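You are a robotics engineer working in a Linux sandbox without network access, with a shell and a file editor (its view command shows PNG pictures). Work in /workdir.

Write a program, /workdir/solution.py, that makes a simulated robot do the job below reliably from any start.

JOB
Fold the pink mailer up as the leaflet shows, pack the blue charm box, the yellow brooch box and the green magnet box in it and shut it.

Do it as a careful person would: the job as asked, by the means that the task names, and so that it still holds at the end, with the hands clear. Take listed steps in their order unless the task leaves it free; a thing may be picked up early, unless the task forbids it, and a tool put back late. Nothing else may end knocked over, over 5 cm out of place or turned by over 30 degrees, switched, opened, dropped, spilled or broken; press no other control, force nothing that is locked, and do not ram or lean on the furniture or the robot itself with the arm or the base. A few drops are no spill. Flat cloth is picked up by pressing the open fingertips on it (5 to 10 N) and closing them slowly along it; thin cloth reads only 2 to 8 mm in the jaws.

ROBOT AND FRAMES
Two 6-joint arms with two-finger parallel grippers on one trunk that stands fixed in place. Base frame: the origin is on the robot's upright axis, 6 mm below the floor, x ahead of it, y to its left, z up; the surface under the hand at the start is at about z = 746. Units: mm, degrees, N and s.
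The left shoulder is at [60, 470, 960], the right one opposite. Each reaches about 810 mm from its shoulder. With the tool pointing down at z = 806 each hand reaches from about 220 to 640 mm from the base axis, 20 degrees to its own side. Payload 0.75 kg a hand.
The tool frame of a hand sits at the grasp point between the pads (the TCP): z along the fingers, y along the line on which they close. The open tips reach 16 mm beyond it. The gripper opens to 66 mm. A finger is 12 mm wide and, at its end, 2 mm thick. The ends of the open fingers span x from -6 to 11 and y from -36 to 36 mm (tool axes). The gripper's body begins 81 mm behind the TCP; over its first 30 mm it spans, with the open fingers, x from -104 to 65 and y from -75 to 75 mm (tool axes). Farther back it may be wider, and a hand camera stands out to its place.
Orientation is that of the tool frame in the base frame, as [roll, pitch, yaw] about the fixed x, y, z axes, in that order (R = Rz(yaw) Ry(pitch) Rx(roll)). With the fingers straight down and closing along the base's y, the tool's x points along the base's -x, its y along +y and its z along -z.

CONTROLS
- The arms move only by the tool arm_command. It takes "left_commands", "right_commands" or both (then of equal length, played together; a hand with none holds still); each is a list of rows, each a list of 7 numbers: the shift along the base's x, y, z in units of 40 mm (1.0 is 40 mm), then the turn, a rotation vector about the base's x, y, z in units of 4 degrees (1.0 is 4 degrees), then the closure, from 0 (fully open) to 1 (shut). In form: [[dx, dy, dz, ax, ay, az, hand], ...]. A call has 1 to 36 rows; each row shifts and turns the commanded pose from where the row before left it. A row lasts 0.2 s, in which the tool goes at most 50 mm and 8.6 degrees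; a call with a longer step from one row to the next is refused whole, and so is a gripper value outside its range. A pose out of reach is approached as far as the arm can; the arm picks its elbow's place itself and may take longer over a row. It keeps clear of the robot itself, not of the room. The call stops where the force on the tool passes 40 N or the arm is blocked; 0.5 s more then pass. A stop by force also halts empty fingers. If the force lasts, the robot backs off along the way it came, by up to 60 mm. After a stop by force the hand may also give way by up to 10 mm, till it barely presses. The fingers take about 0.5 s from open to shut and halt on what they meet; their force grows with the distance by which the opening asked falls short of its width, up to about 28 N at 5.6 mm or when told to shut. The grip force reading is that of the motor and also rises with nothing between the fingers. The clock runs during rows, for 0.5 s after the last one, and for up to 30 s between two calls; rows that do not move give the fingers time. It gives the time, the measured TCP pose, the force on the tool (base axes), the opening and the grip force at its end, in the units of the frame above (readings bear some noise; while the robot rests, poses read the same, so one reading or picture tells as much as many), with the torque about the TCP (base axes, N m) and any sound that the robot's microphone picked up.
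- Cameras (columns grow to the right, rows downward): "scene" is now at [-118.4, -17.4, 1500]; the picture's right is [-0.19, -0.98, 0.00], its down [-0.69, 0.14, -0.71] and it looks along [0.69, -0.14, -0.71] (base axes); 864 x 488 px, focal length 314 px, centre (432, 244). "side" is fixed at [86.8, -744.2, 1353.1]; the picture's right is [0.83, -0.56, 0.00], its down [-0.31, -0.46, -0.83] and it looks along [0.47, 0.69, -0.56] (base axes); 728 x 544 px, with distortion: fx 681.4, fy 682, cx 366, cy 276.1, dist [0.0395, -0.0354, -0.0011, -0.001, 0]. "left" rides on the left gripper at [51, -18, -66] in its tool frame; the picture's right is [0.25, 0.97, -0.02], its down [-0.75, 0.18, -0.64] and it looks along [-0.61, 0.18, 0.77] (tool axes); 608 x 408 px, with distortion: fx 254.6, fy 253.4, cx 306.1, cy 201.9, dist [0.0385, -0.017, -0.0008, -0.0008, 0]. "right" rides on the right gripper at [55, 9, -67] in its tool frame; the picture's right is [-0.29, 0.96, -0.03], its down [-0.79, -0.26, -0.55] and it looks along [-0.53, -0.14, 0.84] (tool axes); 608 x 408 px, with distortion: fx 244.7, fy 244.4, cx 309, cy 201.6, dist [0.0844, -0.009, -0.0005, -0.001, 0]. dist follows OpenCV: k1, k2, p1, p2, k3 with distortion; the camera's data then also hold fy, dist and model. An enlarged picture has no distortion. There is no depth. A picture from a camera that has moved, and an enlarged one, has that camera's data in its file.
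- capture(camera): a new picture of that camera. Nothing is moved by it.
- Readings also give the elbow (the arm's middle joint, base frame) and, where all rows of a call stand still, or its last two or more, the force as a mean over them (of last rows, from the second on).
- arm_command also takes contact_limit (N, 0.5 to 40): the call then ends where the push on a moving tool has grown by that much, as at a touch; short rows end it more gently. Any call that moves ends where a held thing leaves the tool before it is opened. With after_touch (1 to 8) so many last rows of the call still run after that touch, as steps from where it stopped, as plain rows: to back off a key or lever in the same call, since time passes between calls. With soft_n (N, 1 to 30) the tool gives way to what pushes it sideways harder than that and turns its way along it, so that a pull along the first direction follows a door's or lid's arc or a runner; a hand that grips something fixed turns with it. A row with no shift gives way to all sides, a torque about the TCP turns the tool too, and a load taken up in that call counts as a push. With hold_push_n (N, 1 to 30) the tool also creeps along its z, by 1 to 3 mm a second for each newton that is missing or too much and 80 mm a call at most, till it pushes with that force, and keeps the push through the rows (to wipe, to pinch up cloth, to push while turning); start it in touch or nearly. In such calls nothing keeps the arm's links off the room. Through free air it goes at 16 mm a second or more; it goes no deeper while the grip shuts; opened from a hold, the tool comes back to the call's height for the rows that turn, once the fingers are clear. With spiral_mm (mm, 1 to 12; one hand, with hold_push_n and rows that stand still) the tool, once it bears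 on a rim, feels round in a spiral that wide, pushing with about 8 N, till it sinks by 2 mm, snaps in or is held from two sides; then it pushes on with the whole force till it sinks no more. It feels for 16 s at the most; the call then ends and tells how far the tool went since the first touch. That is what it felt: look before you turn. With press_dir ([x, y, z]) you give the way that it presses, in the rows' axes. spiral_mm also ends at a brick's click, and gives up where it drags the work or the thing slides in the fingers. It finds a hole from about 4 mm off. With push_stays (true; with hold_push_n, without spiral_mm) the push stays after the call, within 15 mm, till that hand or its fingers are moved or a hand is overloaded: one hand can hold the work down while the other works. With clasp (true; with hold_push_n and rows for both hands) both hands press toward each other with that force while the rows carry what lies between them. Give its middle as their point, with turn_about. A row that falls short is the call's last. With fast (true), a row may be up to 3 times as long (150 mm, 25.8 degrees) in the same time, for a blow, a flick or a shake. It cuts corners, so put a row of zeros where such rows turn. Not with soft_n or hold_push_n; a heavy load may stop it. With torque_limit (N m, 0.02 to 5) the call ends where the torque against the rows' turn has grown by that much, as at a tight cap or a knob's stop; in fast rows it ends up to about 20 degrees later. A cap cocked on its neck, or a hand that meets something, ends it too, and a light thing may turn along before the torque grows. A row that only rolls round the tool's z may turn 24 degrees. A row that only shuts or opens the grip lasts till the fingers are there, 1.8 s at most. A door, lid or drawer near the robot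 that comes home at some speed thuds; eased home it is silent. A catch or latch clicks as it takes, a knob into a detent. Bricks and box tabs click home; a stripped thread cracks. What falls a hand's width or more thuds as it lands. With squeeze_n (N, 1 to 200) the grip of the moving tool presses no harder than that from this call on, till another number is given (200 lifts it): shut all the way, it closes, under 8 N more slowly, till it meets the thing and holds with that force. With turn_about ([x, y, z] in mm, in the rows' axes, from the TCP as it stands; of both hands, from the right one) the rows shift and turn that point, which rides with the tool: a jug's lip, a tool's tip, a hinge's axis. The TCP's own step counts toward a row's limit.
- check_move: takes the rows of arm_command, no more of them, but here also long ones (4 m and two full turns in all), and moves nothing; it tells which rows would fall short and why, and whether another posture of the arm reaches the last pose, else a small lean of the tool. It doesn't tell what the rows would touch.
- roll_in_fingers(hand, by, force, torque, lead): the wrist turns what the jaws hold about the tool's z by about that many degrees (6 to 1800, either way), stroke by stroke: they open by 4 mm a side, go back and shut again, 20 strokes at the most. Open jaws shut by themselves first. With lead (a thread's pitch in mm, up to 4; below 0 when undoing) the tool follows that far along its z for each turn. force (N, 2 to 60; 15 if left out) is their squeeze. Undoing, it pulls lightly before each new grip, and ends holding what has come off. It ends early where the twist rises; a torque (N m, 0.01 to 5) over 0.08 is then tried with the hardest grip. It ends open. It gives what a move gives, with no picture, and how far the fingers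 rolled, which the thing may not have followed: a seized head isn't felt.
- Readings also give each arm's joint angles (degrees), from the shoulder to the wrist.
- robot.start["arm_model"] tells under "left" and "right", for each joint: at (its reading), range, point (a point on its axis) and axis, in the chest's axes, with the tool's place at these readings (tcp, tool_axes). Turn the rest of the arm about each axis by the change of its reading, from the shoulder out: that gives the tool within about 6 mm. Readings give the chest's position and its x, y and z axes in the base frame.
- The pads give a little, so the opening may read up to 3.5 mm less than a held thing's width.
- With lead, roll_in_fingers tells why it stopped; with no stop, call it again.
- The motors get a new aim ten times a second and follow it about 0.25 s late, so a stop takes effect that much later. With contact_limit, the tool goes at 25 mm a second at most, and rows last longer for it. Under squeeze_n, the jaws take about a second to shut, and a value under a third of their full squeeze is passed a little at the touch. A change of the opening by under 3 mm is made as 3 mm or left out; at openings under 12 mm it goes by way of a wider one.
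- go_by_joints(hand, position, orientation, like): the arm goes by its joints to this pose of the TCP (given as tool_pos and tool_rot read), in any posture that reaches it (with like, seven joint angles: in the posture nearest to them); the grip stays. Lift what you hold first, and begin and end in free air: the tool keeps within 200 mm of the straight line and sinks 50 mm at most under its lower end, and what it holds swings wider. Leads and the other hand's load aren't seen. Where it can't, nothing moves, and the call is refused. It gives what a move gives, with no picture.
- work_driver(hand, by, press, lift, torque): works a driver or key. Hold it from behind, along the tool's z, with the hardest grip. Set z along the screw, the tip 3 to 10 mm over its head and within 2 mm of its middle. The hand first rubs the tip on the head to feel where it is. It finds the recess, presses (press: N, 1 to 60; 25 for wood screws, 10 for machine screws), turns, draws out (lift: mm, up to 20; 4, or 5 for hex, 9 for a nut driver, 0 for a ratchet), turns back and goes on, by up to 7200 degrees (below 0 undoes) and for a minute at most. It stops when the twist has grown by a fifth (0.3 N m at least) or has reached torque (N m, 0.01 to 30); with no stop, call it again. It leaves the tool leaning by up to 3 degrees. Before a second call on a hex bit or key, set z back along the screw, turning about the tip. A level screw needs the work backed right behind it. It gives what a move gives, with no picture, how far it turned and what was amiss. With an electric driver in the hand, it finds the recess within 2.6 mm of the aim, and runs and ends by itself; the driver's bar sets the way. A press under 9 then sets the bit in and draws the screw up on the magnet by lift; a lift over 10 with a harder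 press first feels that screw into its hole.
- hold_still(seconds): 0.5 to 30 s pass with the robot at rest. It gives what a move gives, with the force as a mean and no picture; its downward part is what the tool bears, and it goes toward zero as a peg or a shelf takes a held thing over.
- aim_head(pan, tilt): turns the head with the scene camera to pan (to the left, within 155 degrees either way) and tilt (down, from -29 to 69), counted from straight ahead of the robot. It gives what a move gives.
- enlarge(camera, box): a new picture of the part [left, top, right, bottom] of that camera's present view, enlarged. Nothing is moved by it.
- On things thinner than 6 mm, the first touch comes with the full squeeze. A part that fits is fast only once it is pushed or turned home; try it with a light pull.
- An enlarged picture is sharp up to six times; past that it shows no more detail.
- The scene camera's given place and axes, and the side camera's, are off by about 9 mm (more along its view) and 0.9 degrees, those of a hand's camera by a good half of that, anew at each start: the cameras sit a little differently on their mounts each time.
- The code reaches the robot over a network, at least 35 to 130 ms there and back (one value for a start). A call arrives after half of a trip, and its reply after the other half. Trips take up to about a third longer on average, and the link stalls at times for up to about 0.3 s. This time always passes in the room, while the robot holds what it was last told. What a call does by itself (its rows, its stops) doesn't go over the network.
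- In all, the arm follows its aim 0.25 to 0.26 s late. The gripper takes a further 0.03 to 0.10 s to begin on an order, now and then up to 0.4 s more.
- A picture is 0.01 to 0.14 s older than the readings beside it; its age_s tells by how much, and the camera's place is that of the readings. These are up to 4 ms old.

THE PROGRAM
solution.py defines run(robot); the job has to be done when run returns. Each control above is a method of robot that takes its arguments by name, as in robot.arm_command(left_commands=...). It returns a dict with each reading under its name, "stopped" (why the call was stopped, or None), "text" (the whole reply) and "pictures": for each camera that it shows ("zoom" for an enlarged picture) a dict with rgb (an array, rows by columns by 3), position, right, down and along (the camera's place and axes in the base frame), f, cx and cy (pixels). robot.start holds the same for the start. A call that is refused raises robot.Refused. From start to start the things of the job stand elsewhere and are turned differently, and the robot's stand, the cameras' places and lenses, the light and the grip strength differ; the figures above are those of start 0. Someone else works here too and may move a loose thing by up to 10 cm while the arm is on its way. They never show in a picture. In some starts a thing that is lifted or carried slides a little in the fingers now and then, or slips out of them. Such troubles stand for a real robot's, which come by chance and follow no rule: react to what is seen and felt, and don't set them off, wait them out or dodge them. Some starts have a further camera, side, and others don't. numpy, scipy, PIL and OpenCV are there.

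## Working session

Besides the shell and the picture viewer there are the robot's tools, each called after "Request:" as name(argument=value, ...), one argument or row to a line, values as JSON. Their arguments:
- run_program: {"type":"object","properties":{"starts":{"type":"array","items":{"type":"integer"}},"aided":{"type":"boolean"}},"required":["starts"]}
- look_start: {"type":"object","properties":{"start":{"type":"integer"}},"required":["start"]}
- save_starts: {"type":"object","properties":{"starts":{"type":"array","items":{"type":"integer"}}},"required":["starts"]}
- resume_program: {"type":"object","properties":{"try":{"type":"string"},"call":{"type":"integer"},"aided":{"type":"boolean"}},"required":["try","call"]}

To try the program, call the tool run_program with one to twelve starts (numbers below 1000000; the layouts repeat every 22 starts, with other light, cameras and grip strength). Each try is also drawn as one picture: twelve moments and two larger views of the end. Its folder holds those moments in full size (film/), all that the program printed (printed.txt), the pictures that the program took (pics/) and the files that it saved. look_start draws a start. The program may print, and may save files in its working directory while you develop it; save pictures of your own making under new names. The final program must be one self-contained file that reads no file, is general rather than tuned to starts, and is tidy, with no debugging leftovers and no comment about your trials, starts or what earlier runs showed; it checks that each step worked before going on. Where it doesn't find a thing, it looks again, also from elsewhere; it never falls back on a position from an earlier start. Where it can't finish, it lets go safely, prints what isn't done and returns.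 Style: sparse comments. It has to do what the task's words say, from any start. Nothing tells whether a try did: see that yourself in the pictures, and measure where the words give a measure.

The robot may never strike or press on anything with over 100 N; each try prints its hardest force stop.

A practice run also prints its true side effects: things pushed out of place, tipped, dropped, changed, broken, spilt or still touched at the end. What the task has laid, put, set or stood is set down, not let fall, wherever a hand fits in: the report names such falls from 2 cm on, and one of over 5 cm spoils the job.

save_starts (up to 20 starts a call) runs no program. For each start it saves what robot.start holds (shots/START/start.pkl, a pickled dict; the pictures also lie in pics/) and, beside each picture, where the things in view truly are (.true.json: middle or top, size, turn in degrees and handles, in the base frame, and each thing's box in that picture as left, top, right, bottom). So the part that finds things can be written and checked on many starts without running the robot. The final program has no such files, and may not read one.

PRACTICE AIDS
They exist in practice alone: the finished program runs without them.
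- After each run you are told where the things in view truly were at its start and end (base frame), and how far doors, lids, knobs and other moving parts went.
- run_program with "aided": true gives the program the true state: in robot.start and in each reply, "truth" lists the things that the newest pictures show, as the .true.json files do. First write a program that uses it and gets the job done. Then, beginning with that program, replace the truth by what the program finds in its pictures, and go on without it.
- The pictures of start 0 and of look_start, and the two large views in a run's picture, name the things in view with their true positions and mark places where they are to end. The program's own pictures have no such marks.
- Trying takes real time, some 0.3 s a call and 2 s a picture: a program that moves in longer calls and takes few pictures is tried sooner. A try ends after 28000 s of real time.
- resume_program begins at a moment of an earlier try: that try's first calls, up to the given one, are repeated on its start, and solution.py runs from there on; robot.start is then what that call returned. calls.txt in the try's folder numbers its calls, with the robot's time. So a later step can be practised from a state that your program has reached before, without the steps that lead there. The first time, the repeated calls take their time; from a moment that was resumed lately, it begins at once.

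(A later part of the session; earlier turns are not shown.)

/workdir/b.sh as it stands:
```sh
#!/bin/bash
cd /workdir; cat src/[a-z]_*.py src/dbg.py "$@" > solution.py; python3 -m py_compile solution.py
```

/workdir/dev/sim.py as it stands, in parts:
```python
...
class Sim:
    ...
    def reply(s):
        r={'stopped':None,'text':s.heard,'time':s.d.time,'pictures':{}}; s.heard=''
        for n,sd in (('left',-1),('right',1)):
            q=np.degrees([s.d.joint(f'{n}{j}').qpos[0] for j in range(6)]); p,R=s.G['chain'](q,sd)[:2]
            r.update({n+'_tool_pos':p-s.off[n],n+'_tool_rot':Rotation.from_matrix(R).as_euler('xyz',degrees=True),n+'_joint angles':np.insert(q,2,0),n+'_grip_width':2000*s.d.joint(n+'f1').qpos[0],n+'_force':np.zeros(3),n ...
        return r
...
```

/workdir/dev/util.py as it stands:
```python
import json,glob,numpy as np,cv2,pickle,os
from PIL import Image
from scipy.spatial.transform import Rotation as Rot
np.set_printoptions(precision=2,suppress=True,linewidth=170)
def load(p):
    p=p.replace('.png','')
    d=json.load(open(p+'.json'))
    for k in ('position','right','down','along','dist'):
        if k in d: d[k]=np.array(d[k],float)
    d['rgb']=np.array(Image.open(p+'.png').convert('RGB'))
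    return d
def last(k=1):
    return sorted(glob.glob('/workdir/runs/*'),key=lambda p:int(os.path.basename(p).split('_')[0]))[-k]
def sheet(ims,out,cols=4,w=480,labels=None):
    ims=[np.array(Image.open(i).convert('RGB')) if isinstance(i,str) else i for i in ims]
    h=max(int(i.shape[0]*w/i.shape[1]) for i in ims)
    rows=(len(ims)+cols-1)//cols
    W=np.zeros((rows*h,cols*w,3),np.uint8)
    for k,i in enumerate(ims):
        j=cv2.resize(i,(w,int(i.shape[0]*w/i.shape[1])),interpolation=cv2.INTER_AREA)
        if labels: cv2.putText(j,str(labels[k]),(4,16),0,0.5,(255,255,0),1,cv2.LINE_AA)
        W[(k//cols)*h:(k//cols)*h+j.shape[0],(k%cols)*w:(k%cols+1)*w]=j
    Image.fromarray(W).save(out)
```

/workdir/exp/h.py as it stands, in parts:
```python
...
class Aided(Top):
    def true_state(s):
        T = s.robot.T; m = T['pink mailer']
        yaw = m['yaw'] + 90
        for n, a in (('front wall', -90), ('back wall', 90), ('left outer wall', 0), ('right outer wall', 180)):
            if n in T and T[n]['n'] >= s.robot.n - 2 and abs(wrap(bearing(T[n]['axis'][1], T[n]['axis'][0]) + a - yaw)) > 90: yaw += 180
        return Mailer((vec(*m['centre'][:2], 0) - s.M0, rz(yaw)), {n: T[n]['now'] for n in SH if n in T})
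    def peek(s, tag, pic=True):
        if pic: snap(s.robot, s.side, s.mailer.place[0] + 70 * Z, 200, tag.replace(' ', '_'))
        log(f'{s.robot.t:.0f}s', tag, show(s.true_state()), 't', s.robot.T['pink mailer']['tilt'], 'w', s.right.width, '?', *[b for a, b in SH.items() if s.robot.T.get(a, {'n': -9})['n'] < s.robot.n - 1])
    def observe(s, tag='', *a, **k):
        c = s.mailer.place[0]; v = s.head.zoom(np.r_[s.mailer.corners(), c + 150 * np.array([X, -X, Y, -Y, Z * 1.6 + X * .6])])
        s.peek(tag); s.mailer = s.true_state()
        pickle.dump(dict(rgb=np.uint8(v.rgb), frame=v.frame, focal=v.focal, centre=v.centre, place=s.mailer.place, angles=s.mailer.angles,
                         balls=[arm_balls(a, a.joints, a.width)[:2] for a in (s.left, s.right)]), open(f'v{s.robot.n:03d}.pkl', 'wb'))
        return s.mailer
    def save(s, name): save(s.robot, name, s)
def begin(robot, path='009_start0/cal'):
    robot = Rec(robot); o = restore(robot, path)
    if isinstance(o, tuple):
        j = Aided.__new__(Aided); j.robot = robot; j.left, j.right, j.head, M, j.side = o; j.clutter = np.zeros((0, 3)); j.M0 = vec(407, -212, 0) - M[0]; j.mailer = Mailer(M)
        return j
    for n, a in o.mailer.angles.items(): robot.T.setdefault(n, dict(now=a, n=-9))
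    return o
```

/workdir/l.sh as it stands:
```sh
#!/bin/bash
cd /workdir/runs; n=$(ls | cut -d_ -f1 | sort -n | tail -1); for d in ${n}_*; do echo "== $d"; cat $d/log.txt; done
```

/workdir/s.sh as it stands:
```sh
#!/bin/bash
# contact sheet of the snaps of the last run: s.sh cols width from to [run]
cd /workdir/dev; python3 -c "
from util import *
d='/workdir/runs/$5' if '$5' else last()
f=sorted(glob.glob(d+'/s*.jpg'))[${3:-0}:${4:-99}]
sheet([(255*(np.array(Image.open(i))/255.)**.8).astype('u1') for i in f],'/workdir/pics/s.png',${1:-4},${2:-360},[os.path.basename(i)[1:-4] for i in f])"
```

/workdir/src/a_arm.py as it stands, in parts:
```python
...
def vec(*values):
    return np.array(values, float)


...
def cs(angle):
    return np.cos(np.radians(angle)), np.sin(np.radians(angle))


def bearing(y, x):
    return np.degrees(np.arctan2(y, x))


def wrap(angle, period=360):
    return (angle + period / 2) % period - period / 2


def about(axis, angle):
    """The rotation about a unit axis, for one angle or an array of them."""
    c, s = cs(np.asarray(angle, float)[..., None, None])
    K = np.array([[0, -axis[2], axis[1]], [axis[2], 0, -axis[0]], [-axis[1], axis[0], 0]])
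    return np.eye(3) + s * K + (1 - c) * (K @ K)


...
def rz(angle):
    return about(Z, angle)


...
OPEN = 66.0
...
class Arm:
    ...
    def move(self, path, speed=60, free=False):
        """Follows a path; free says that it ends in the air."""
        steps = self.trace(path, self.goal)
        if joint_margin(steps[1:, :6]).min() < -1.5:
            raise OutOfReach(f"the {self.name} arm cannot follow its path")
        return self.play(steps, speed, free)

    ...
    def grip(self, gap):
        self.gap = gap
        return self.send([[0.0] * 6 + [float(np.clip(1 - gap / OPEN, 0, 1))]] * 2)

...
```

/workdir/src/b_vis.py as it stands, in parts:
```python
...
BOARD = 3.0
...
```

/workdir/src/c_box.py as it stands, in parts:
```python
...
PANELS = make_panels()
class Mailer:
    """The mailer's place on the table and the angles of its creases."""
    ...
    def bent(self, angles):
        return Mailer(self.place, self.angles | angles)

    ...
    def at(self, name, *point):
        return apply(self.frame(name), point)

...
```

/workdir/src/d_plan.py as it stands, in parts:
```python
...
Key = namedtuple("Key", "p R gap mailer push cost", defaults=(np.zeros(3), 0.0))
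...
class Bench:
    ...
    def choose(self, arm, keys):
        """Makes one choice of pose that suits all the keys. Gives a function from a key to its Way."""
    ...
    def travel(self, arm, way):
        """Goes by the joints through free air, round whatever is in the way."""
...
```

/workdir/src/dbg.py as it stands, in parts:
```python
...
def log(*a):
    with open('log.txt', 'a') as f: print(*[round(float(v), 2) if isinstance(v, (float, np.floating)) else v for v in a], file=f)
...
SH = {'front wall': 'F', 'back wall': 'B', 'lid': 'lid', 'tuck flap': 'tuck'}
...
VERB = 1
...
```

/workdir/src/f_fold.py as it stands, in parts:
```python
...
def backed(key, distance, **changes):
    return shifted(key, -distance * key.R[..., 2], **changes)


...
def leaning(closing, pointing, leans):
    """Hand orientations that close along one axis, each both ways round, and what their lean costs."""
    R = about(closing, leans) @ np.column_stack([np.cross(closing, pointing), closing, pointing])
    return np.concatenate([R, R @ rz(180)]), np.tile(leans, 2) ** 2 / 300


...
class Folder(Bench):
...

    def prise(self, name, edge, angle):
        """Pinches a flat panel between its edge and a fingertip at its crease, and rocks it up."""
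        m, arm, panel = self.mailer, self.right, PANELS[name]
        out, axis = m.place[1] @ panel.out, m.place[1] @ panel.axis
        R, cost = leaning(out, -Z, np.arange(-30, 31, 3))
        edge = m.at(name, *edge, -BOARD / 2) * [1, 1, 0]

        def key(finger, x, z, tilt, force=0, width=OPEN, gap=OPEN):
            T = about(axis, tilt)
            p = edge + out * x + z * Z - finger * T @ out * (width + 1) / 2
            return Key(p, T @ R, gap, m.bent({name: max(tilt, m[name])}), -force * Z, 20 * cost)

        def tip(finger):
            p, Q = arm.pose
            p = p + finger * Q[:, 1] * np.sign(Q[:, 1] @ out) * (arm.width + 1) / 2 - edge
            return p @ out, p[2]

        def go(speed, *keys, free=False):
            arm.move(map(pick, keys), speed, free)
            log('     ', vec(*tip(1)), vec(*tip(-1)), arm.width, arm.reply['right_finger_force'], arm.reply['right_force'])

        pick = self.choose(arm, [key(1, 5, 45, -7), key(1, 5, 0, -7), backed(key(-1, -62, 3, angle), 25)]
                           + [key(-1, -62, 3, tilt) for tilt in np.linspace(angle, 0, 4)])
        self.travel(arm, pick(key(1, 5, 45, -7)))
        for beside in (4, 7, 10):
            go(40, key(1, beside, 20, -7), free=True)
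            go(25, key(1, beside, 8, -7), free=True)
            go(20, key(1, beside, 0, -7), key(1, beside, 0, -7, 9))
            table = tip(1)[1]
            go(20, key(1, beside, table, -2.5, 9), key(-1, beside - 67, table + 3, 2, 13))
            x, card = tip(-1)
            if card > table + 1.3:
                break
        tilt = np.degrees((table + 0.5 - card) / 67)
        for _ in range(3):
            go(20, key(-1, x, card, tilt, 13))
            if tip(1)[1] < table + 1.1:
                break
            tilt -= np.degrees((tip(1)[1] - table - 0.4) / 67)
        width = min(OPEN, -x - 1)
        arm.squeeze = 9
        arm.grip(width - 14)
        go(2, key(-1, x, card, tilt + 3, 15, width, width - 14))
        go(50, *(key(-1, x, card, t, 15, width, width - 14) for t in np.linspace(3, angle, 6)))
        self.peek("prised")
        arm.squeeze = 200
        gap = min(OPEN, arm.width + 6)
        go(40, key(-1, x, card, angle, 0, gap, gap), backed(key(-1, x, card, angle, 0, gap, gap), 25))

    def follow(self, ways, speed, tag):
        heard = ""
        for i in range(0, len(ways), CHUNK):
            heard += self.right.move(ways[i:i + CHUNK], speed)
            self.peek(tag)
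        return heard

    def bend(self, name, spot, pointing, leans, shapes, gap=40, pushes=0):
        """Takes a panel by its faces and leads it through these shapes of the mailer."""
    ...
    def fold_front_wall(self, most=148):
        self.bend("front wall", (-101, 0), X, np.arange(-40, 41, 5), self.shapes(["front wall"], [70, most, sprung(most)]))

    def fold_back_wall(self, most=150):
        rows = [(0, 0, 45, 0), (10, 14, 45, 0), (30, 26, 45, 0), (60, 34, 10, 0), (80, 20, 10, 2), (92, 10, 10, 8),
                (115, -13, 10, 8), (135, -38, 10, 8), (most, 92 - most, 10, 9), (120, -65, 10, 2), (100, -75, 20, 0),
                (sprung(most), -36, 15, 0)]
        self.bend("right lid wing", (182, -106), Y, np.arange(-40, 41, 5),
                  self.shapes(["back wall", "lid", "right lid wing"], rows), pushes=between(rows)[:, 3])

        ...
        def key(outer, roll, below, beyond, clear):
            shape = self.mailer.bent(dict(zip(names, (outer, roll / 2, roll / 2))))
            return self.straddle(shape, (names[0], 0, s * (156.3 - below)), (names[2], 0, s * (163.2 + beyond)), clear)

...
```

```bash
cd /workdir; ./l.sh; ./s.sh 5 280
```

```text
== 031_start0
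   plan r 7@-177 7@-177 40@3 40@3 27@3 13@3 0@-180
      [ 4.8 20.3] [-61.5  28.5] 65.9 0.1 [0.8, 2.6, 4.3]
      [4.5 8.2] [-61.9  16.3] 65.9 0.2 [0.6, 0.5, 3.5]
      [4.3 0.5] [-61.3   8.3] 65.1 0.0 [1.9, 3.2, 12.1]
      [3.7 4.9] [-62.8   2.7] 65.5 0.0 [-7.6, -4.8, 16.3]
      [4.2 0.7] [-62.7   2.5] 65.9 0.1 [7.5, 7.0, 3.8]
      [-5.1  4.8] [-53.8   3. ] 47.7 0.1 [-11.4, -11.1, 24.2]
      [-18.4  33.2] [-54.    3.4] 45.4 0.1 [-16.3, -9.9, 21.0]
165s prised (406,-215) y3  t 0 w 45.4 ? lid tuck Lw Rbe Ri Rw
      [-42.6  59.9] [-83.5  26.7] 51.7 0.0 [-5.6, -1.8, -3.8]
168s f (406,-215) y3  t 0 w 51.7 ? lid tuck Lw Rbe Ri Rw
   plan r 8@-64 8@-64 40@88 40@88 27@86 14@80 3@3
      [ 2.  19.3] [-64.2  27.4] 65.7 0.0 [1.9, 0.5, 4.9]
      [2.8 8.1] [-63.4  16.2] 65.7 0.0 [2.7, 0.0, 4.1]
      [ 3.3 -0. ] [-62.3   7.8] 65.1 0.0 [0.2, 0.7, 16.8]
      [3.7 4.9] [-62.6   2.8] 65.3 0.0 [-7.9, -1.9, 24.4]
      [4.1 0.2] [-62.8   2.8] 65.9 0.7 [4.4, 2.2, 20.3]
      [-0.   3.7] [-62.9   2.8] 61.9 7.2 [-5.0, -3.6, 24.4]
      [-15.6  41.8] [-62.9   3.6] 59.8 7.2 [-11.2, -7.3, 24.5]
195s prised (406,-215) y3 Ri=42 t 0 w 59.8 ? F B lid tuck Lw Rw
      [-27.2  65.6] [-78.3  22.6] 65.7 0.1 [-2.8, -3.0, -6.2]
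198s i (406,-215) y3 Ri=17 t 0 w 65.7 ? F B lid tuck Lw Rw
   plan r 9@-128 9@-128 36@103 36@103 25@107 13@120 6@-177
      [ 5.8 17.5] [-60.4  25.3] 65.7 0.0 [-4.9, -0.8, 1.8]
      [4.1 5.7] [-62.1  13.8] 65.7 0.1 [-10.2, -2.6, 2.8]
      [4.1 0.5] [-61.7   8.2] 65.3 0.1 [-8.5, -2.9, 17.9]
      [3.8 5. ] [-62.7   3.2] 65.5 0.1 [-13.5, -5.3, 16.9]
      [4.3 0.9] [-62.3   3.2] 65.7 0.0 [6.2, 2.8, 5.3]
      [-0.5  3.9] [-62.    3.1] 60.5 7.3 [-15.7, -6.8, 21.6]
      [-14.6  36.9] [-62.4   3.5] 57.3 7.4 [-22.6, -12.8, 24.6]
221s prised (406,-215) y3 Ri=17 Rw=42 t 0 w 57.3 ? F Lw Rfe Ro Rt Ri
      [-25.5  67.9] [-79.9  29. ] 65.9 0.1 [0.9, 0.5, -4.0]
224s w (407,-215) y4 Ri=17 Rw=17 t 0 w 65.9 ? F Lw Rfe Ro Rt Ri
CHECKPOINT w 031_start0 call 102 t 224.0 real 121
   plan r 45@-86 45@-86 78@-117 92@-96 92@-96 91@-96 72@-95 79@-97
235s gripped (407,-215) y3 Ri=17 Rw=41 t 3 w 1.9 ? F Lw Rfe Ro Rt Ri
238s bend (405,-215) y3 B=14 lid=11 Ri=17 Rw=42 t 1 w 1.9 ? F Lw Rfe Ro Rt Ri
242s bend (405,-215) y3 B=44 lid=24 Lo=-3 Ri=17 Rw=32 t 1 w 1.9 ? F Lw Rfe Ro Rt Ri
244s bend (405,-215) y3 B=44 lid=30 Lo=-5 Li=2 Ri=17 Rw=8 t 1 w 1.9 ? F B Lw Rfe Rt Ri
246s bend (405,-215) y3 B=44 lid=22 Lo=-7 Lt=2 Li=3 Ro=2 Ri=17 Rw=9 t 2 w 2.1 ? F B Lw Rfe Rt Ri
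248s bend (405,-215) y3 B=44 lid=6 Lo=-8 Lt=2 Li=4 Ro=2 Ri=17 Rw=8 t 2 w 3.1 ? F B Lw Rfe Rt Ri
250s bend (405,-215) y3 B=44 Lo=-8 Lt=2 Li=4 Rbe=-2 Ro=2 Ri=17 Rw=6 t 2 w 5.2 ? F B tuck Lw Rfe Ri
252s bend (405,-215) y3 B=44 lid=-58 Lo=-9 Lt=2 Li=4 Rbe=-3 Ro=2 Ri=17 Rw=9 t 2 w 1.9 ? F B Lw Rfe Rt Ri
255s bend (404,-215) y3 B=94 lid=-64 Lo=-6 Lt=2 Li=3 Ro=2 Ri=17 Rw=20 t 2 w 2.1 ? F Lw Rfe Ro Rt Ri
257s bend (404,-215) y3 B=82 lid=-40 Lo=-7 Lt=2 Li=3 Ro=2 Ri=17 Rw=16 t 2 w 2.1 ? F Lw Rfe Ro Rt Ri
258s bend (404,-215) y3 B=78 lid=-32 Lo=-7 Lt=2 Li=3 Ro=2 Ri=17 Rw=15 t 2 w 1.9 ? F Lw Rfe Ro Rt Ri
262s B (404,-216) y3 B=71 lid=-31 Ro=2 Ri=17 Rw=17 t 0 w 25.8 ? F B tuck Lw Rfe Ro
CHECKPOINT B 031_start0 call 131 t 261.6 real 184
```

View /workdir/pics/s.png

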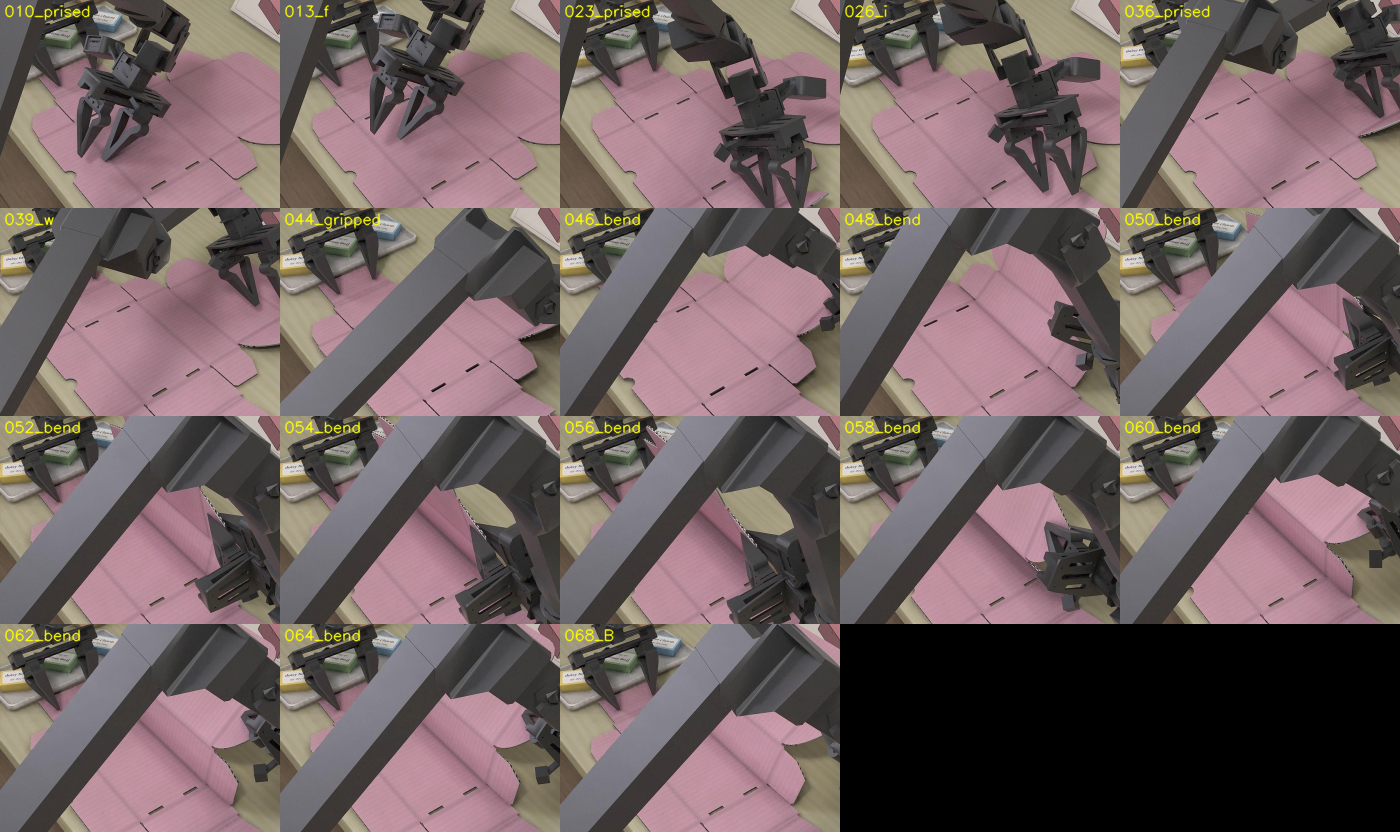

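```bash
cd /workdir; python3 - <<'EOF'
import json,glob
T={}
for f in glob.glob('/workdir/shots/0/pics/*.true.json'):
    d=json.load(open(f))
    for t in (d if isinstance(d,list) else d.get('things',[])): T[t['name']]=t
for n in ('pink mailer','pink mailer left back ear','pink mailer left front ear','pink mailer right front ear'): print(T[n])
EOF
```

```text
{'name': 'pink mailer', 'centre': [407.0, -212.0, 747.0], 'size': [186.0, 113.0, 3.0], 'yaw': -87.0, 'tilt': 0, 'foot_top_z': [746.0, 749.0], 'box': [-11, -11, 84, 105]}
{'name': 'pink mailer left back ear', 'centre': [487.0, -92.0, 747.0], 'handles': [[483.0, -73.0, 747.0]], 'moves': 'turns', 'axis': [1.0, 0.06, 0.0], 'pivot': [491.0, -117.0, 747.0], 'now': 0.0, 'shut_open': [90.0, 0.0], 'box': [82, 106, 137, 128]}
{'name': 'pink mailer left front ear', 'centre': [314.0, -102.0, 747.0], 'handles': [[317.0, -82.0, 747.0]], 'moves': 'turns', 'axis': [1.0, 0.06, 0.0], 'pivot': [314.0, -127.0, 747.0], 'now': -0.0, 'shut_open': [90.0, 0.0]}
{'name': 'pink mailer right front ear', 'centre': [327.0, -332.0, 747.0], 'handles': [[332.0, -351.0, 747.0]], 'moves': 'turns', 'axis': [-1.0, -0.06, 0.0], 'pivot': [324.0, -307.0, 747.0], 'now': -0.0, 'shut_open': [90.0, 0.0]}
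```

```bash
cd /workdir; python3 - <<'EOF'
s=open('exp/h.py').read()
a=s.index("    def true_state"); b=s.index("    def peek")
s=s[:a]+'''    def true_state(s):
        T = s.robot.T; m = T['pink mailer']
        yaw = s.mailer.heading + wrap(m['yaw'] + 90 - s.mailer.heading, 180); Q = rz(yaw)
        def pitch(n, sign):
            a = vec(*T[n]['axis']) @ Q * (1 if 'left' in n else -1); return wrap(bearing(sign * a[2], a[0]) - 90) + 90
        for wall, part, sign in (('front wall', 'front ear', -1), ('back wall', 'back ear', 1), ('lid', 'lid wing', 1)):
            for n in ('left ' + part, 'right ' + part):
                if 'axis' in T.get(n, {}) and T[n]['n'] > T.get(wall, {'n': -9})['n']:
                    T[wall] = dict(n=T[n]['n'], now=pitch(n, sign) - (T['back wall']['now'] if wall == 'lid' else 0))
        return Mailer((vec(*m['centre'][:2], 0) - s.M0, Q), {n: T[n]['now'] for n in SH if n in T})
'''+s[b:]
open('exp/h.py','w').write(s)
s=open('src/f_fold.py').read()
s=s.replace("""        arm.squeeze = 9
        arm.grip(width - 14)
        go(2, key(-1, x, card, tilt + 3, 15, width, width - 14))
        go(50, *(key(-1, x, card, t, 15, width, width - 14) for""","""        arm.squeeze = 9
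        arm.grip(width - 20)
        go(2, key(-1, x, card, tilt + 3, 15, width, width - 20))
        go(50, *(key(-1, x, card, t, 15, width, width - 20) for""")
s=s.replace("go(20, key(-1, x, card, tilt, 13))","go(20, key(-1, x, card, tilt, 11), key(-1, x, card, tilt, 16))")
s=s.replace('self.bend("front wall", (-101, 0)','self.bend("front wall", (-101, -30)')
open('src/f_fold.py','w').write(s)
EOF
cat > exp/e.py <<'EOF'
def run(robot):
    global CHUNK
    j = begin(robot, '031_start0/w')
    j.prise('front wall',(-119.5,-30),40); j.observe('f'); j.save('f')
    CHUNK=4
    if j.mailer['front wall']>8: j.fold_front_wall(152); j.observe('F'); j.save('F')
    CHUNK=3
    if j.mailer['right lid wing']>8: j.fold_back_wall(160); j.observe('B'); j.save('B')
EOF
./b.sh exp/h.py exp/e.py
```

```text
(no output)
```

Request:
resume_program(
  try="031_start0",
  call=102,
  aided=true,
)

```text
start 0: the program crashed; ended at 262 s after 16 calls; force stops 1, the hardest at 41 N; side effects: mailer front is still touched; mailer left inner is still touched; picture: runs/032_start0/film.png
truly, at the start (base frame, mm): pink mailer middle [407.0, -212.0, 747.0], turned -87.0 degrees; blue charm box middle [514.0, 93.0, 759.0], turned -51.0 degrees; pink mailer inside top [411.0, -212.0, 749.0], turned -87.0 degrees; yellow brooch box middle [340.0, 71.0, 759.0], turned -22.0 degrees; green magnet box middle [420.0, 90.0, 759.0], turned 131.0 degrees; white order tray middle [423.0, 79.0, 752.0], turned -85.0 degrees; pink mailer left inner wall middle [397.0, -18.0, 747.0], turned to 0.0 degrees (shut 90.0, open 0.0); pink mailer left wall top middle [398.0, -52.0, 747.0], turned to 0.0 degrees (shut 90.0, open 0.0); pink mailer left outer wall middle [400.0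, -87.0, 747.0], turned to -0.0 degrees (shut 90.0, open 0.0); pink mailer left front ear middle [314.0, -102.0, 747.0], turned to -0.0 degrees (shut 90.0, open 0.0); pink mailer front wall middle [320.0, -217.0, 747.0], turned to 0.0 degrees (shut 90.0, open 0.0); pink mailer left back ear middle [487.0, -92.0, 747.0], turned to 0.0 degrees (shut 90.0, open 0.0); apple doll arm middle [542.0, 261.0, 767.0], turned -87.0 degrees; pink mailer right front ear middle [327.0, -332.0, 747.0], turned to -0.0 degrees (shut 90.0, open 0.0); pink mailer right outer wall middle [414.0, -337.0, 747.0], turned to -0.0 degrees (shut 90.0, open 0.0); pink mailer back wall middle [495.0, -207.0, 747.0], turned to -0.0 degrees (shut 90.0, open 0.0)
truly, at the end (base frame, mm): pink mailer middle [409.0, -208.0, 768.0], turned -88.0 degrees; blue charm box middle [514.0, 93.0, 759.0], turned -51.0 degrees; pink mailer inside top [413.0, -208.0, 769.0], turned -88.0 degrees; yellow brooch box middle [340.0, 71.0, 759.0], turned -22.0 degrees; green magnet box middle [420.0, 90.0, 759.0], turned 131.0 degrees; pink mailer left inner wall middle [401.0, -17.0, 747.0], turned to 18.4 degrees (shut 90.0, open 0.0); pink mailer left wall top middle [402.0, -51.0, 748.0], turned to -1.3 degrees (shut 90.0, open 0.0); pink mailer front wall middle [323.0, -212.0, 758.0], turned to -19.1 degrees (shut 90.0, open 0.0); pink mailer left outer wall middle [404.0, -85.0, 759.0], turned to -17.1 degrees (shut 90.0, open 0.0); pink mailer right front ear middle [329.0, -327.0, 758.0], turned to 1.2 degrees (shut 90.0, open 0.0); white order tray middle [423.0, 79.0, 752.0], turned -85.0 degrees; pink mailer left front ear middle [319.0, -97.0, 758.0], turned to 0.0 degrees (shut 90.0, open 0.0);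 pink mailer left back ear middle [491.0, -90.0, 767.0], turned to 0.0 degrees (shut 90.0, open 0.0); pink mailer right outer wall middle [414.0, -333.0, 768.0], turned to 0.3 degrees (shut 90.0, open 0.0); pink mailer right wall top middle [416.0, -368.0, 768.0], turned to -0.0 degrees (shut 90.0, open 0.0); pink mailer right inner wall middle [417.0, -401.0, 777.0], turned to 16.8 degrees (shut 90.0, open 0.0)
truly, parts that move: pink mailer left inner wall turns from 90 (shut) to 0 (open) degrees: 0 at the start, 0 to 26.8 on the way, 18.4 at the end; pink mailer left wall top turns from 90 (shut) to 0 (open) degrees: 0 at the start, -1.3 to 5.4 on the way, -1.3 at the end; pink mailer left outer wall turns from 90 (shut) to 0 (open) degrees: -0 at the start, -35.7 to -0 on the way, -17.1 at the end; pink mailer left front ear turns from 90 (shut) to 0 (open) degrees: -0 at the start, -0 to -0 on the way, 0 at the end; pink mailer front wall turns from 90 (shut) to 0 (open) degrees: 0 at the start, -19.2 to 41.3 on the way, -19.1 at the end; pink mailer left back ear turns from 90 (shut) to 0 (open) degrees: 0 at the start, 0 to 0 on the way, 0 at the end; pink mailer right front ear turns from 90 (shut) to 0 (open) degrees: -0 at the start, -0 to 5.3 on the way, 1.2 at the end; pink mailer right outer wall turns from 90 (shut) to 0 (open) degrees: -0 at the start, -0.1 to 5.8 on the way, 0.3 at the end
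Traceback (most recent call last):
  File "solution.py", line 1137, in run
    if j.mailer['front wall']>8: j.fold_front_wall(152); j.observe('F'); j.save('F')
                                 ~~~~~~~~~~~~~~~~~^^^^^
  File "solution.py", line 985, in fold_front_wall
    self.bend("front wall", (-101, -30), X, np.arange(-40, 41, 5), self.shapes(["front wall"], [70, most, sprung(most)]))
    ~~~~~~~~~^^^^^^^^^^^^^^^^^^^^^^^^^^^^^^^^^^^^^^^^^^^^^^^^^^^^^^^^^^^^^^^^^^^^^^^^^^^^^^^^^^^^^^^^^^^^^^^^^^^^^^^^^^^^
  File "solution.py", line 977, in bend
    arm.move(map(pick, coming[2:]), 35)
    ~~~~~~~~^^^^^^^^^^^^^^^^^^^^^^^^^^^
  File "solution.py", line 231, in move
    return self.play(steps, speed, free)
           ~~~~~~~~~^^^^^^^^^^^^^^^^^^^^
  File "solution.py", line 254, in play
    heard += self.send(part.tolist())
             ~~~~~~~~~^^^^^^^^^^^^^^^
  File "solution.py", line 272, in send
    raise Trouble(f"the {self.name} arm was stopped: {self.reply['stopped'] or 'out of reach'}")
<run_path>.Trouble: the right arm was stopped: stopped in row 5 (right hand): the force on the tool passed its limit at 41 N (the readings are from after the stop); the commanded pose is now the measured one
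```

```bash
cd /workdir; ./l.sh; ./s.sh 5 280
```

```text
== 032_start0
   plan r 7@-176 7@-176 40@4 40@4 27@4 13@4 0@-180
      [ 2.8 19.4] [-63.6  27.7] 65.9 0.2 [2.6, 2.4, 4.8]
      [3.6 8.1] [-62.8  16.4] 65.9 0.1 [3.2, 1.4, 3.8]
      [ 4.6 -0. ] [-61.2   7.8] 65.3 0.1 [2.7, 1.5, 21.5]
      [4.3 4.6] [-62.4   2.3] 65.7 0.1 [-7.4, -8.0, 18.7]
      [4.7 0.5] [-62.2   2.2] 65.9 0.0 [2.6, 0.4, 24.1]
      [0.4 3.8] [-61.9   2.4] 61.3 7.2 [-7.3, -7.5, 19.9]
      [-15.   42.1] [-62.7   2.6] 60.9 7.4 [-16.7, -11.4, 26.3]
248s prised (407,-215) y4 F=41 Ri=17 Rw=17 t 0 w 60.9 ? lid tuck Lw Rbe Ri Rw
      [-20.   63.3] [-69.5  19.6] 65.1 0.1 [-14.7, -6.9, -5.4]
251s f (413,-212) y5 F=17 Lo=-12 Lt=5 Li=8 Ri=17 Rw=17 t 1 w 65.1 ? lid tuck Lw Rbe Ri Rw
CHECKPOINT f 032_start0 call 115 t 251.4 real 148
   plan r 32@-121 32@-121:37 26@-102 36@-41 65@-23:380[13/22 rail(511,-280,12)] 55@-26 29@-55 26@-101
   ! 16 ['stops so far: 1, the hardest at 41 N', 'stopped in row 5 (right hand): the force on the tool passed its limit at 41 N (the readings are from after the stop); the commanded pose is now the measured one']
```

```bash
cd /workdir; python3 - <<'EOF'
s=open('src/f_fold.py').read()
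a=s.index("    def prise("); b=s.index("    def follow(")
s=s[:a]+'''    def prise(self, name, edge, angle):
        """Pinches a flat panel between its edge and a fingertip pressed on the card, and rocks it up."""
        m, arm, panel = self.mailer, self.right, PANELS[name]
        out, axis = m.place[1] @ panel.out, m.place[1] @ panel.axis
        R, cost = leaning(out, -Z, np.arange(-30, 31, 3))
        edge = m.at(name, *edge, -BOARD / 2) * [1, 1, 0]
        span = OPEN if panel.length < 58 else panel.length - 5  # a fingertip would wedge in the crease itself

        def key(finger, x, z, tilt, force=0, width=span, gap=span):
            T = about(axis, tilt)
            p = edge + out * x + z * Z - finger * T @ out * (width + 1) / 2
            return Key(p, T @ R, gap, m.bent({name: max(tilt, m[name])}), -force * Z, 20 * cost)

        def tip(finger):
            p, Q = arm.pose
            p = p + finger * Q[:, 1] * np.sign(Q[:, 1] @ out) * (arm.width + 1) / 2 - edge
            return p @ out, p[2]

        def go(speed, *keys, free=False):
            arm.move(map(pick, keys), speed, free)
            if VERB > 1: log('     ', vec(*tip(1)), vec(*tip(-1)), arm.width, arm.reply['right_finger_force'], arm.reply['right_force'])

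        pick = self.choose(arm, [key(1, 4, 45, -7), key(1, 4, 0, -7), backed(key(-1, 3 - span, 5, angle), 25)]
                           + [key(-1, 3 - span, 3, tilt) for tilt in np.linspace(angle, 0, 4)])
        self.travel(arm, pick(key(1, 4, 45, -7)))
        for beside in (4, 7, 10):
            go(40, key(1, beside, 20, -7), free=True)
            go(25, key(1, beside, 8, -7), free=True)
            go(20, key(1, beside, 0, -7), key(1, beside, 0, -7, 9))
            table = tip(1)[1]
            go(20, key(1, beside, table, -2.8, 9), key(-1, beside - span - 1, table + BOARD, 2, 13))
            x, card = tip(-1)
            if card > table + 1.3:
                break
        level = np.degrees((table + 0.5 - card) / span)
        for _ in range(3):
            go(20, key(-1, x, card, level, 11), key(-1, x, card, level, 16))
            if tip(1)[1] < table + 1.1:
                break
            level -= np.degrees((tip(1)[1] - table - 0.4) / span)

        def rocked(tilt, force=14, width=-x - 1, gap=-x - 20):
            c, s = np.multiply(cs(tilt), max(0, panel.length + x))
            return key(-1, min(x, -panel.length) + c, card + s, level + tilt, force, width, gap)

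        arm.squeeze = 9
        arm.grip(-x - 20)
        go(2, rocked(3))
        go(50, *map(rocked, np.linspace(5, angle, 6)))
        self.peek("prised")
        arm.squeeze = 200
        go(40, rocked(angle, 0, span, OPEN), backed(rocked(angle, 0, span, OPEN), 25))

'''+s[b:]
open('src/f_fold.py','w').write(s)
EOF
sed -i 's/global CHUNK/global CHUNK, VERB; VERB = 2/; s/fold_front_wall(152)/fold_front_wall(150)/' exp/e.py; ./b.sh exp/h.py exp/e.py
```

```text
(no output)
```

Request:
resume_program(
  try="031_start0",
  call=102,
  aided=true,
)

```text
start 0: the program ran to its end; ended at 328 s after 59 calls; force stops 0; side effects: mailer left inner is still touched; picture: runs/033_start0/film.png
truly, at the start (base frame, mm): pink mailer middle [407.0, -212.0, 747.0], turned -87.0 degrees; blue charm box middle [514.0, 93.0, 759.0], turned -51.0 degrees; pink mailer inside top [411.0, -212.0, 749.0], turned -87.0 degrees; yellow brooch box middle [340.0, 71.0, 759.0], turned -22.0 degrees; green magnet box middle [420.0, 90.0, 759.0], turned 131.0 degrees; white order tray middle [423.0, 79.0, 752.0], turned -85.0 degrees; pink mailer left inner wall middle [397.0, -18.0, 747.0], turned to 0.0 degrees (shut 90.0, open 0.0); pink mailer left wall top middle [398.0, -52.0, 747.0], turned to 0.0 degrees (shut 90.0, open 0.0); pink mailer left outer wall middle [400.0, -87.0, 747.0], turned to -0.0 degrees (shut 90.0, open 0.0); pink mailer left front ear middle [314.0, -102.0, 747.0], turned to -0.0 degrees (shut 90.0, open 0.0); pink mailer front wall middle [320.0, -217.0, 747.0], turned to 0.0 degrees (shut 90.0, open 0.0); pink mailer left back ear middle [487.0, -92.0, 747.0], turned to 0.0 degrees (shut 90.0, open 0.0); apple doll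 arm middle [542.0, 261.0, 767.0], turned -87.0 degrees; pink mailer right front ear middle [327.0, -332.0, 747.0], turned to -0.0 degrees (shut 90.0, open 0.0); pink mailer right outer wall middle [414.0, -337.0, 747.0], turned to -0.0 degrees (shut 90.0, open 0.0); pink mailer back wall middle [495.0, -207.0, 747.0], turned to -0.0 degrees (shut 90.0, open 0.0)
truly, at the end (base frame, mm): pink mailer middle [410.0, -213.0, 747.0], turned -86.0 degrees; blue charm box middle [514.0, 93.0, 759.0], turned -51.0 degrees; pink mailer inside top [414.0, -213.0, 749.0], turned -86.0 degrees; yellow brooch box middle [340.0, 71.0, 759.0], turned -22.0 degrees; green magnet box middle [420.0, 90.0, 759.0], turned 131.0 degrees; pink mailer left inner wall middle [398.0, -19.0, 747.0], turned to 0.5 degrees (shut 90.0, open 0.0); pink mailer left wall top middle [400.0, -53.0, 747.0], turned to -0.4 degrees (shut 90.0, open 0.0); pink mailer right lid wing middle [531.0, -310.0, 848.0], turned to 16.1 degrees (shut 90.0, open 0.0); pink mailer left outer wall middle [402.0, -88.0, 747.0], turned to -0.0 degrees (shut 90.0, open 0.0); pink mailer left front ear middle [338.0, -102.0, 776.0], turned to -1.1 degrees (shut 90.0, open 0.0); pink mailer left back ear middle [469.0, -94.0, 776.0], turned to -2.2 degrees (shut 90.0, open 0.0); white order tray middle [423.0, 79.0, 752.0], turned -85.0 degrees; pink mailer right back ear middle [484.0, -323.0, 776.0], turned to -2.6 degrees (shut 90.0, open 0.0); pink mailer right inner wall middle [422.0, -405.0, 757.0], turned to 16.6 degrees (shut 90.0, open 0.0); pink mailer right wall top middle [420.0, -372.0, 748.0], turned to 0.1 degrees (shut 90.0, open 0.0); pink mailer right outer wall middle [418.0, -338.0, 748.0], turned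 to 0.5 degrees (shut 90.0, open 0.0)
truly, parts that move: pink mailer left inner wall turns from 90 (shut) to 0 (open) degrees: 0 at the start, 0 to 4.3 on the way, 0.5 at the end; pink mailer left wall top turns from 90 (shut) to 0 (open) degrees: 0 at the start, -0.5 to 2.5 on the way, -0.4 at the end; pink mailer left outer wall turns from 90 (shut) to 0 (open) degrees: -0 at the start, -9.1 to 2.2 on the way, -0 at the end; pink mailer left front ear turns from 90 (shut) to 0 (open) degrees: -0 at the start, -10.5 to -0 on the way, -1.1 at the end; pink mailer front wall turns from 90 (shut) to 0 (open) degrees: 0 at the start, 0 to 142.4 on the way, 75.3 at the end; pink mailer left back ear turns from 90 (shut) to 0 (open) degrees: 0 at the start, -15.3 to 1.6 on the way, -2.2 at the end; pink mailer right front ear turns from 90 (shut) to 0 (open) degrees: -0 at the start, -10.3 to -0 on the way, -1.1 at the end; pink mailer right outer wall turns from 90 (shut) to 0 (open) degrees: -0 at the start, -0 to 2.4 on the way, 0.5 at the end
```

```bash
cd /workdir; ./l.sh; ./s.sh 5 280
```

```text
== 033_start0
   plan r 7@-176 7@-176 40@4 40@4 27@4 13@4 0@-180
      [ 5.2 20.8] [-54.4  28.2] 59.0 0.2 [2.8, 0.9, 4.7]
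      [5.4 8.5] [-54.1  16. ] 59.0 0.1 [2.4, 2.0, 3.8]
      [6.7 0. ] [-52.9   7. ] 59.0 0.1 [0.1, 2.5, 19.1]
      [5.2 5.3] [-53.9   2.8] 58.2 0.1 [-10.5, -6.9, 20.9]
      [5.8 0.5] [-53.7   2.8] 58.6 0.0 [2.2, 3.6, 27.9]
      [0.3 4.1] [-53.6   3.4] 52.9 7.5 [-8.8, -6.5, 19.7]
      [-14.   40.8] [-56.6   8.2] 52.7 7.1 [-14.7, -8.3, 23.4]
250s prised (407,-215) y4 F=40 Ri=17 Rw=17 t 0 w 52.7 ? lid tuck Lw Rbe Rw
      [-22.8  67.8] [-75.7  27.1] 65.7 0.0 [-2.1, -1.4, -5.7]
253s f (407,-215) y4 F=15 Ri=17 Rw=17 t 0 w 65.7 ? lid tuck Lw Rbe Ri Rw
CHECKPOINT f 033_start0 call 115 t 253.1 real 52
   plan r 22@-149:35 22@-149:35 13@-126 27@-18 61@-8:95[13/22 rail(510,-252,22)] 49@-9 17@-32 13@-128
269s gripped (409,-214) y4 F=67 Lo=-4 Lt=2 Li=3 Ri=17 Rw=17 t 1 w 2.1 ? lid tuck Lw Rbe Ri Rw
272s bend (409,-215) y4 F=102 Ri=17 Rw=17 t 1 w 2.1 ? lid tuck Lw Rbe Ri Rw
275s bend (413,-215) y5 F=142 Lfe=-10 Rfe=-10 Ri=17 Rw=17 t 0 w 3.4 ? lid tuck Lw Rt Ri Rw
278s bend (413,-214) y5 F=102 Lo=-2 Li=2 Ri=17 Rw=17 t 1 w 2.1 ? lid tuck Lw Rbe Ri Rw
280s bend (412,-214) y5 F=79 Lo=-4 Lt=2 Li=3 Ri=17 Rw=17 t 1 w 2.1 ? lid tuck Lw Rbe Ri Rw
284s F (412,-215) y5 F=75 Ri=17 Rw=17 t 0 w 26.0 ? tuck Rbe Rw
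CHECKPOINT F 033_start0 call 132 t 284.0 real 110
   plan r 45@-85 45@-85 87@-106 92@-95 91@-95 90@-95:40[25/38 cam(392,-415,34)] 79@-95 81@-97
301s gripped (412,-215) y5 F=75 Lbe=2 Lo=2 Ri=17 Rw=36 t 3 w 2.9 ? Lw Rfe Rt Ri
303s bend (410,-215) y4 F=75 B=13 lid=11 Ri=17 Rw=40 t 2 w 2.5 ? Lw Rfe Rt Ri
307s bend (409,-215) y4 F=75 B=47 lid=17 Lo=-3 Ri=17 Rw=31 t 1 w 2.7 ? Lw Rfe Rt Ri
310s bend (409,-215) y4 F=75 B=69 lid=26 Lo=-5 Li=2 Ri=17 Rw=8 t 1 w 1.9 ? Lw Rfe Rt Ri
311s bend (409,-215) y4 F=75 B=86 lid=18 Lo=-6 Lt=2 Li=3 Ro=2 Ri=17 Rw=8 t 2 w 2.1 ? Lw Rfe Rt Ri
313s bend (409,-215) y4 F=75 B=109 lid=-2 Lo=-7 Lt=2 Li=3 Ro=2 Ri=17 Rw=8 t 2 w 2.5 ? tuck Lw Rt Ri
315s bend (409,-215) y4 F=75 B=140 lid=-42 Lbe=-5 Lo=-8 Lt=2 Li=4 Rbe=-6 Ro=2 Ri=17 Rw=7 t 2 w 2.1 ? tuck Lw Rt Ri
317s bend (409,-215) y4 F=75 B=144 lid=-60 Lbe=-15 Lo=-9 Lt=2 Li=4 Rbe=-15 Ro=2 Ri=17 Rw=8 t 2 w 1.9 ? tuck Lw Rt Ri
320s bend (409,-215) y4 F=75 B=118 lid=-62 Lbe=-2 Lo=-9 Lt=2 Li=4 Rbe=-3 Ro=2 Ri=17 Rw=9 t 2 w 1.9 ? Lw Rfe Rt Ri
322s bend (408,-215) y4 F=75 B=90 lid=-55 Lbe=-2 Lo=-7 Lt=2 Li=3 Rbe=-3 Ro=2 Ri=17 Rw=19 t 2 w 2.1 ? Lw Rfe Ro Rt Ri
324s bend (408,-215) y4 F=75 B=84 lid=-32 Lbe=-2 Lo=-8 Lt=2 Li=4 Rbe=-3 Ro=2 Ri=17 Rw=15 t 2 w 1.9 ? Lw Rfe Ro Rt Ri
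328s B (408,-216) y4 F=75 B=72 lid=-32 Lbe=-2 Rbe=-3 Ri=17 Rw=16 t 0 w 25.8 ? tuck Lw Rfe
CHECKPOINT B 033_start0 call 161 t 327.6 real 189
```

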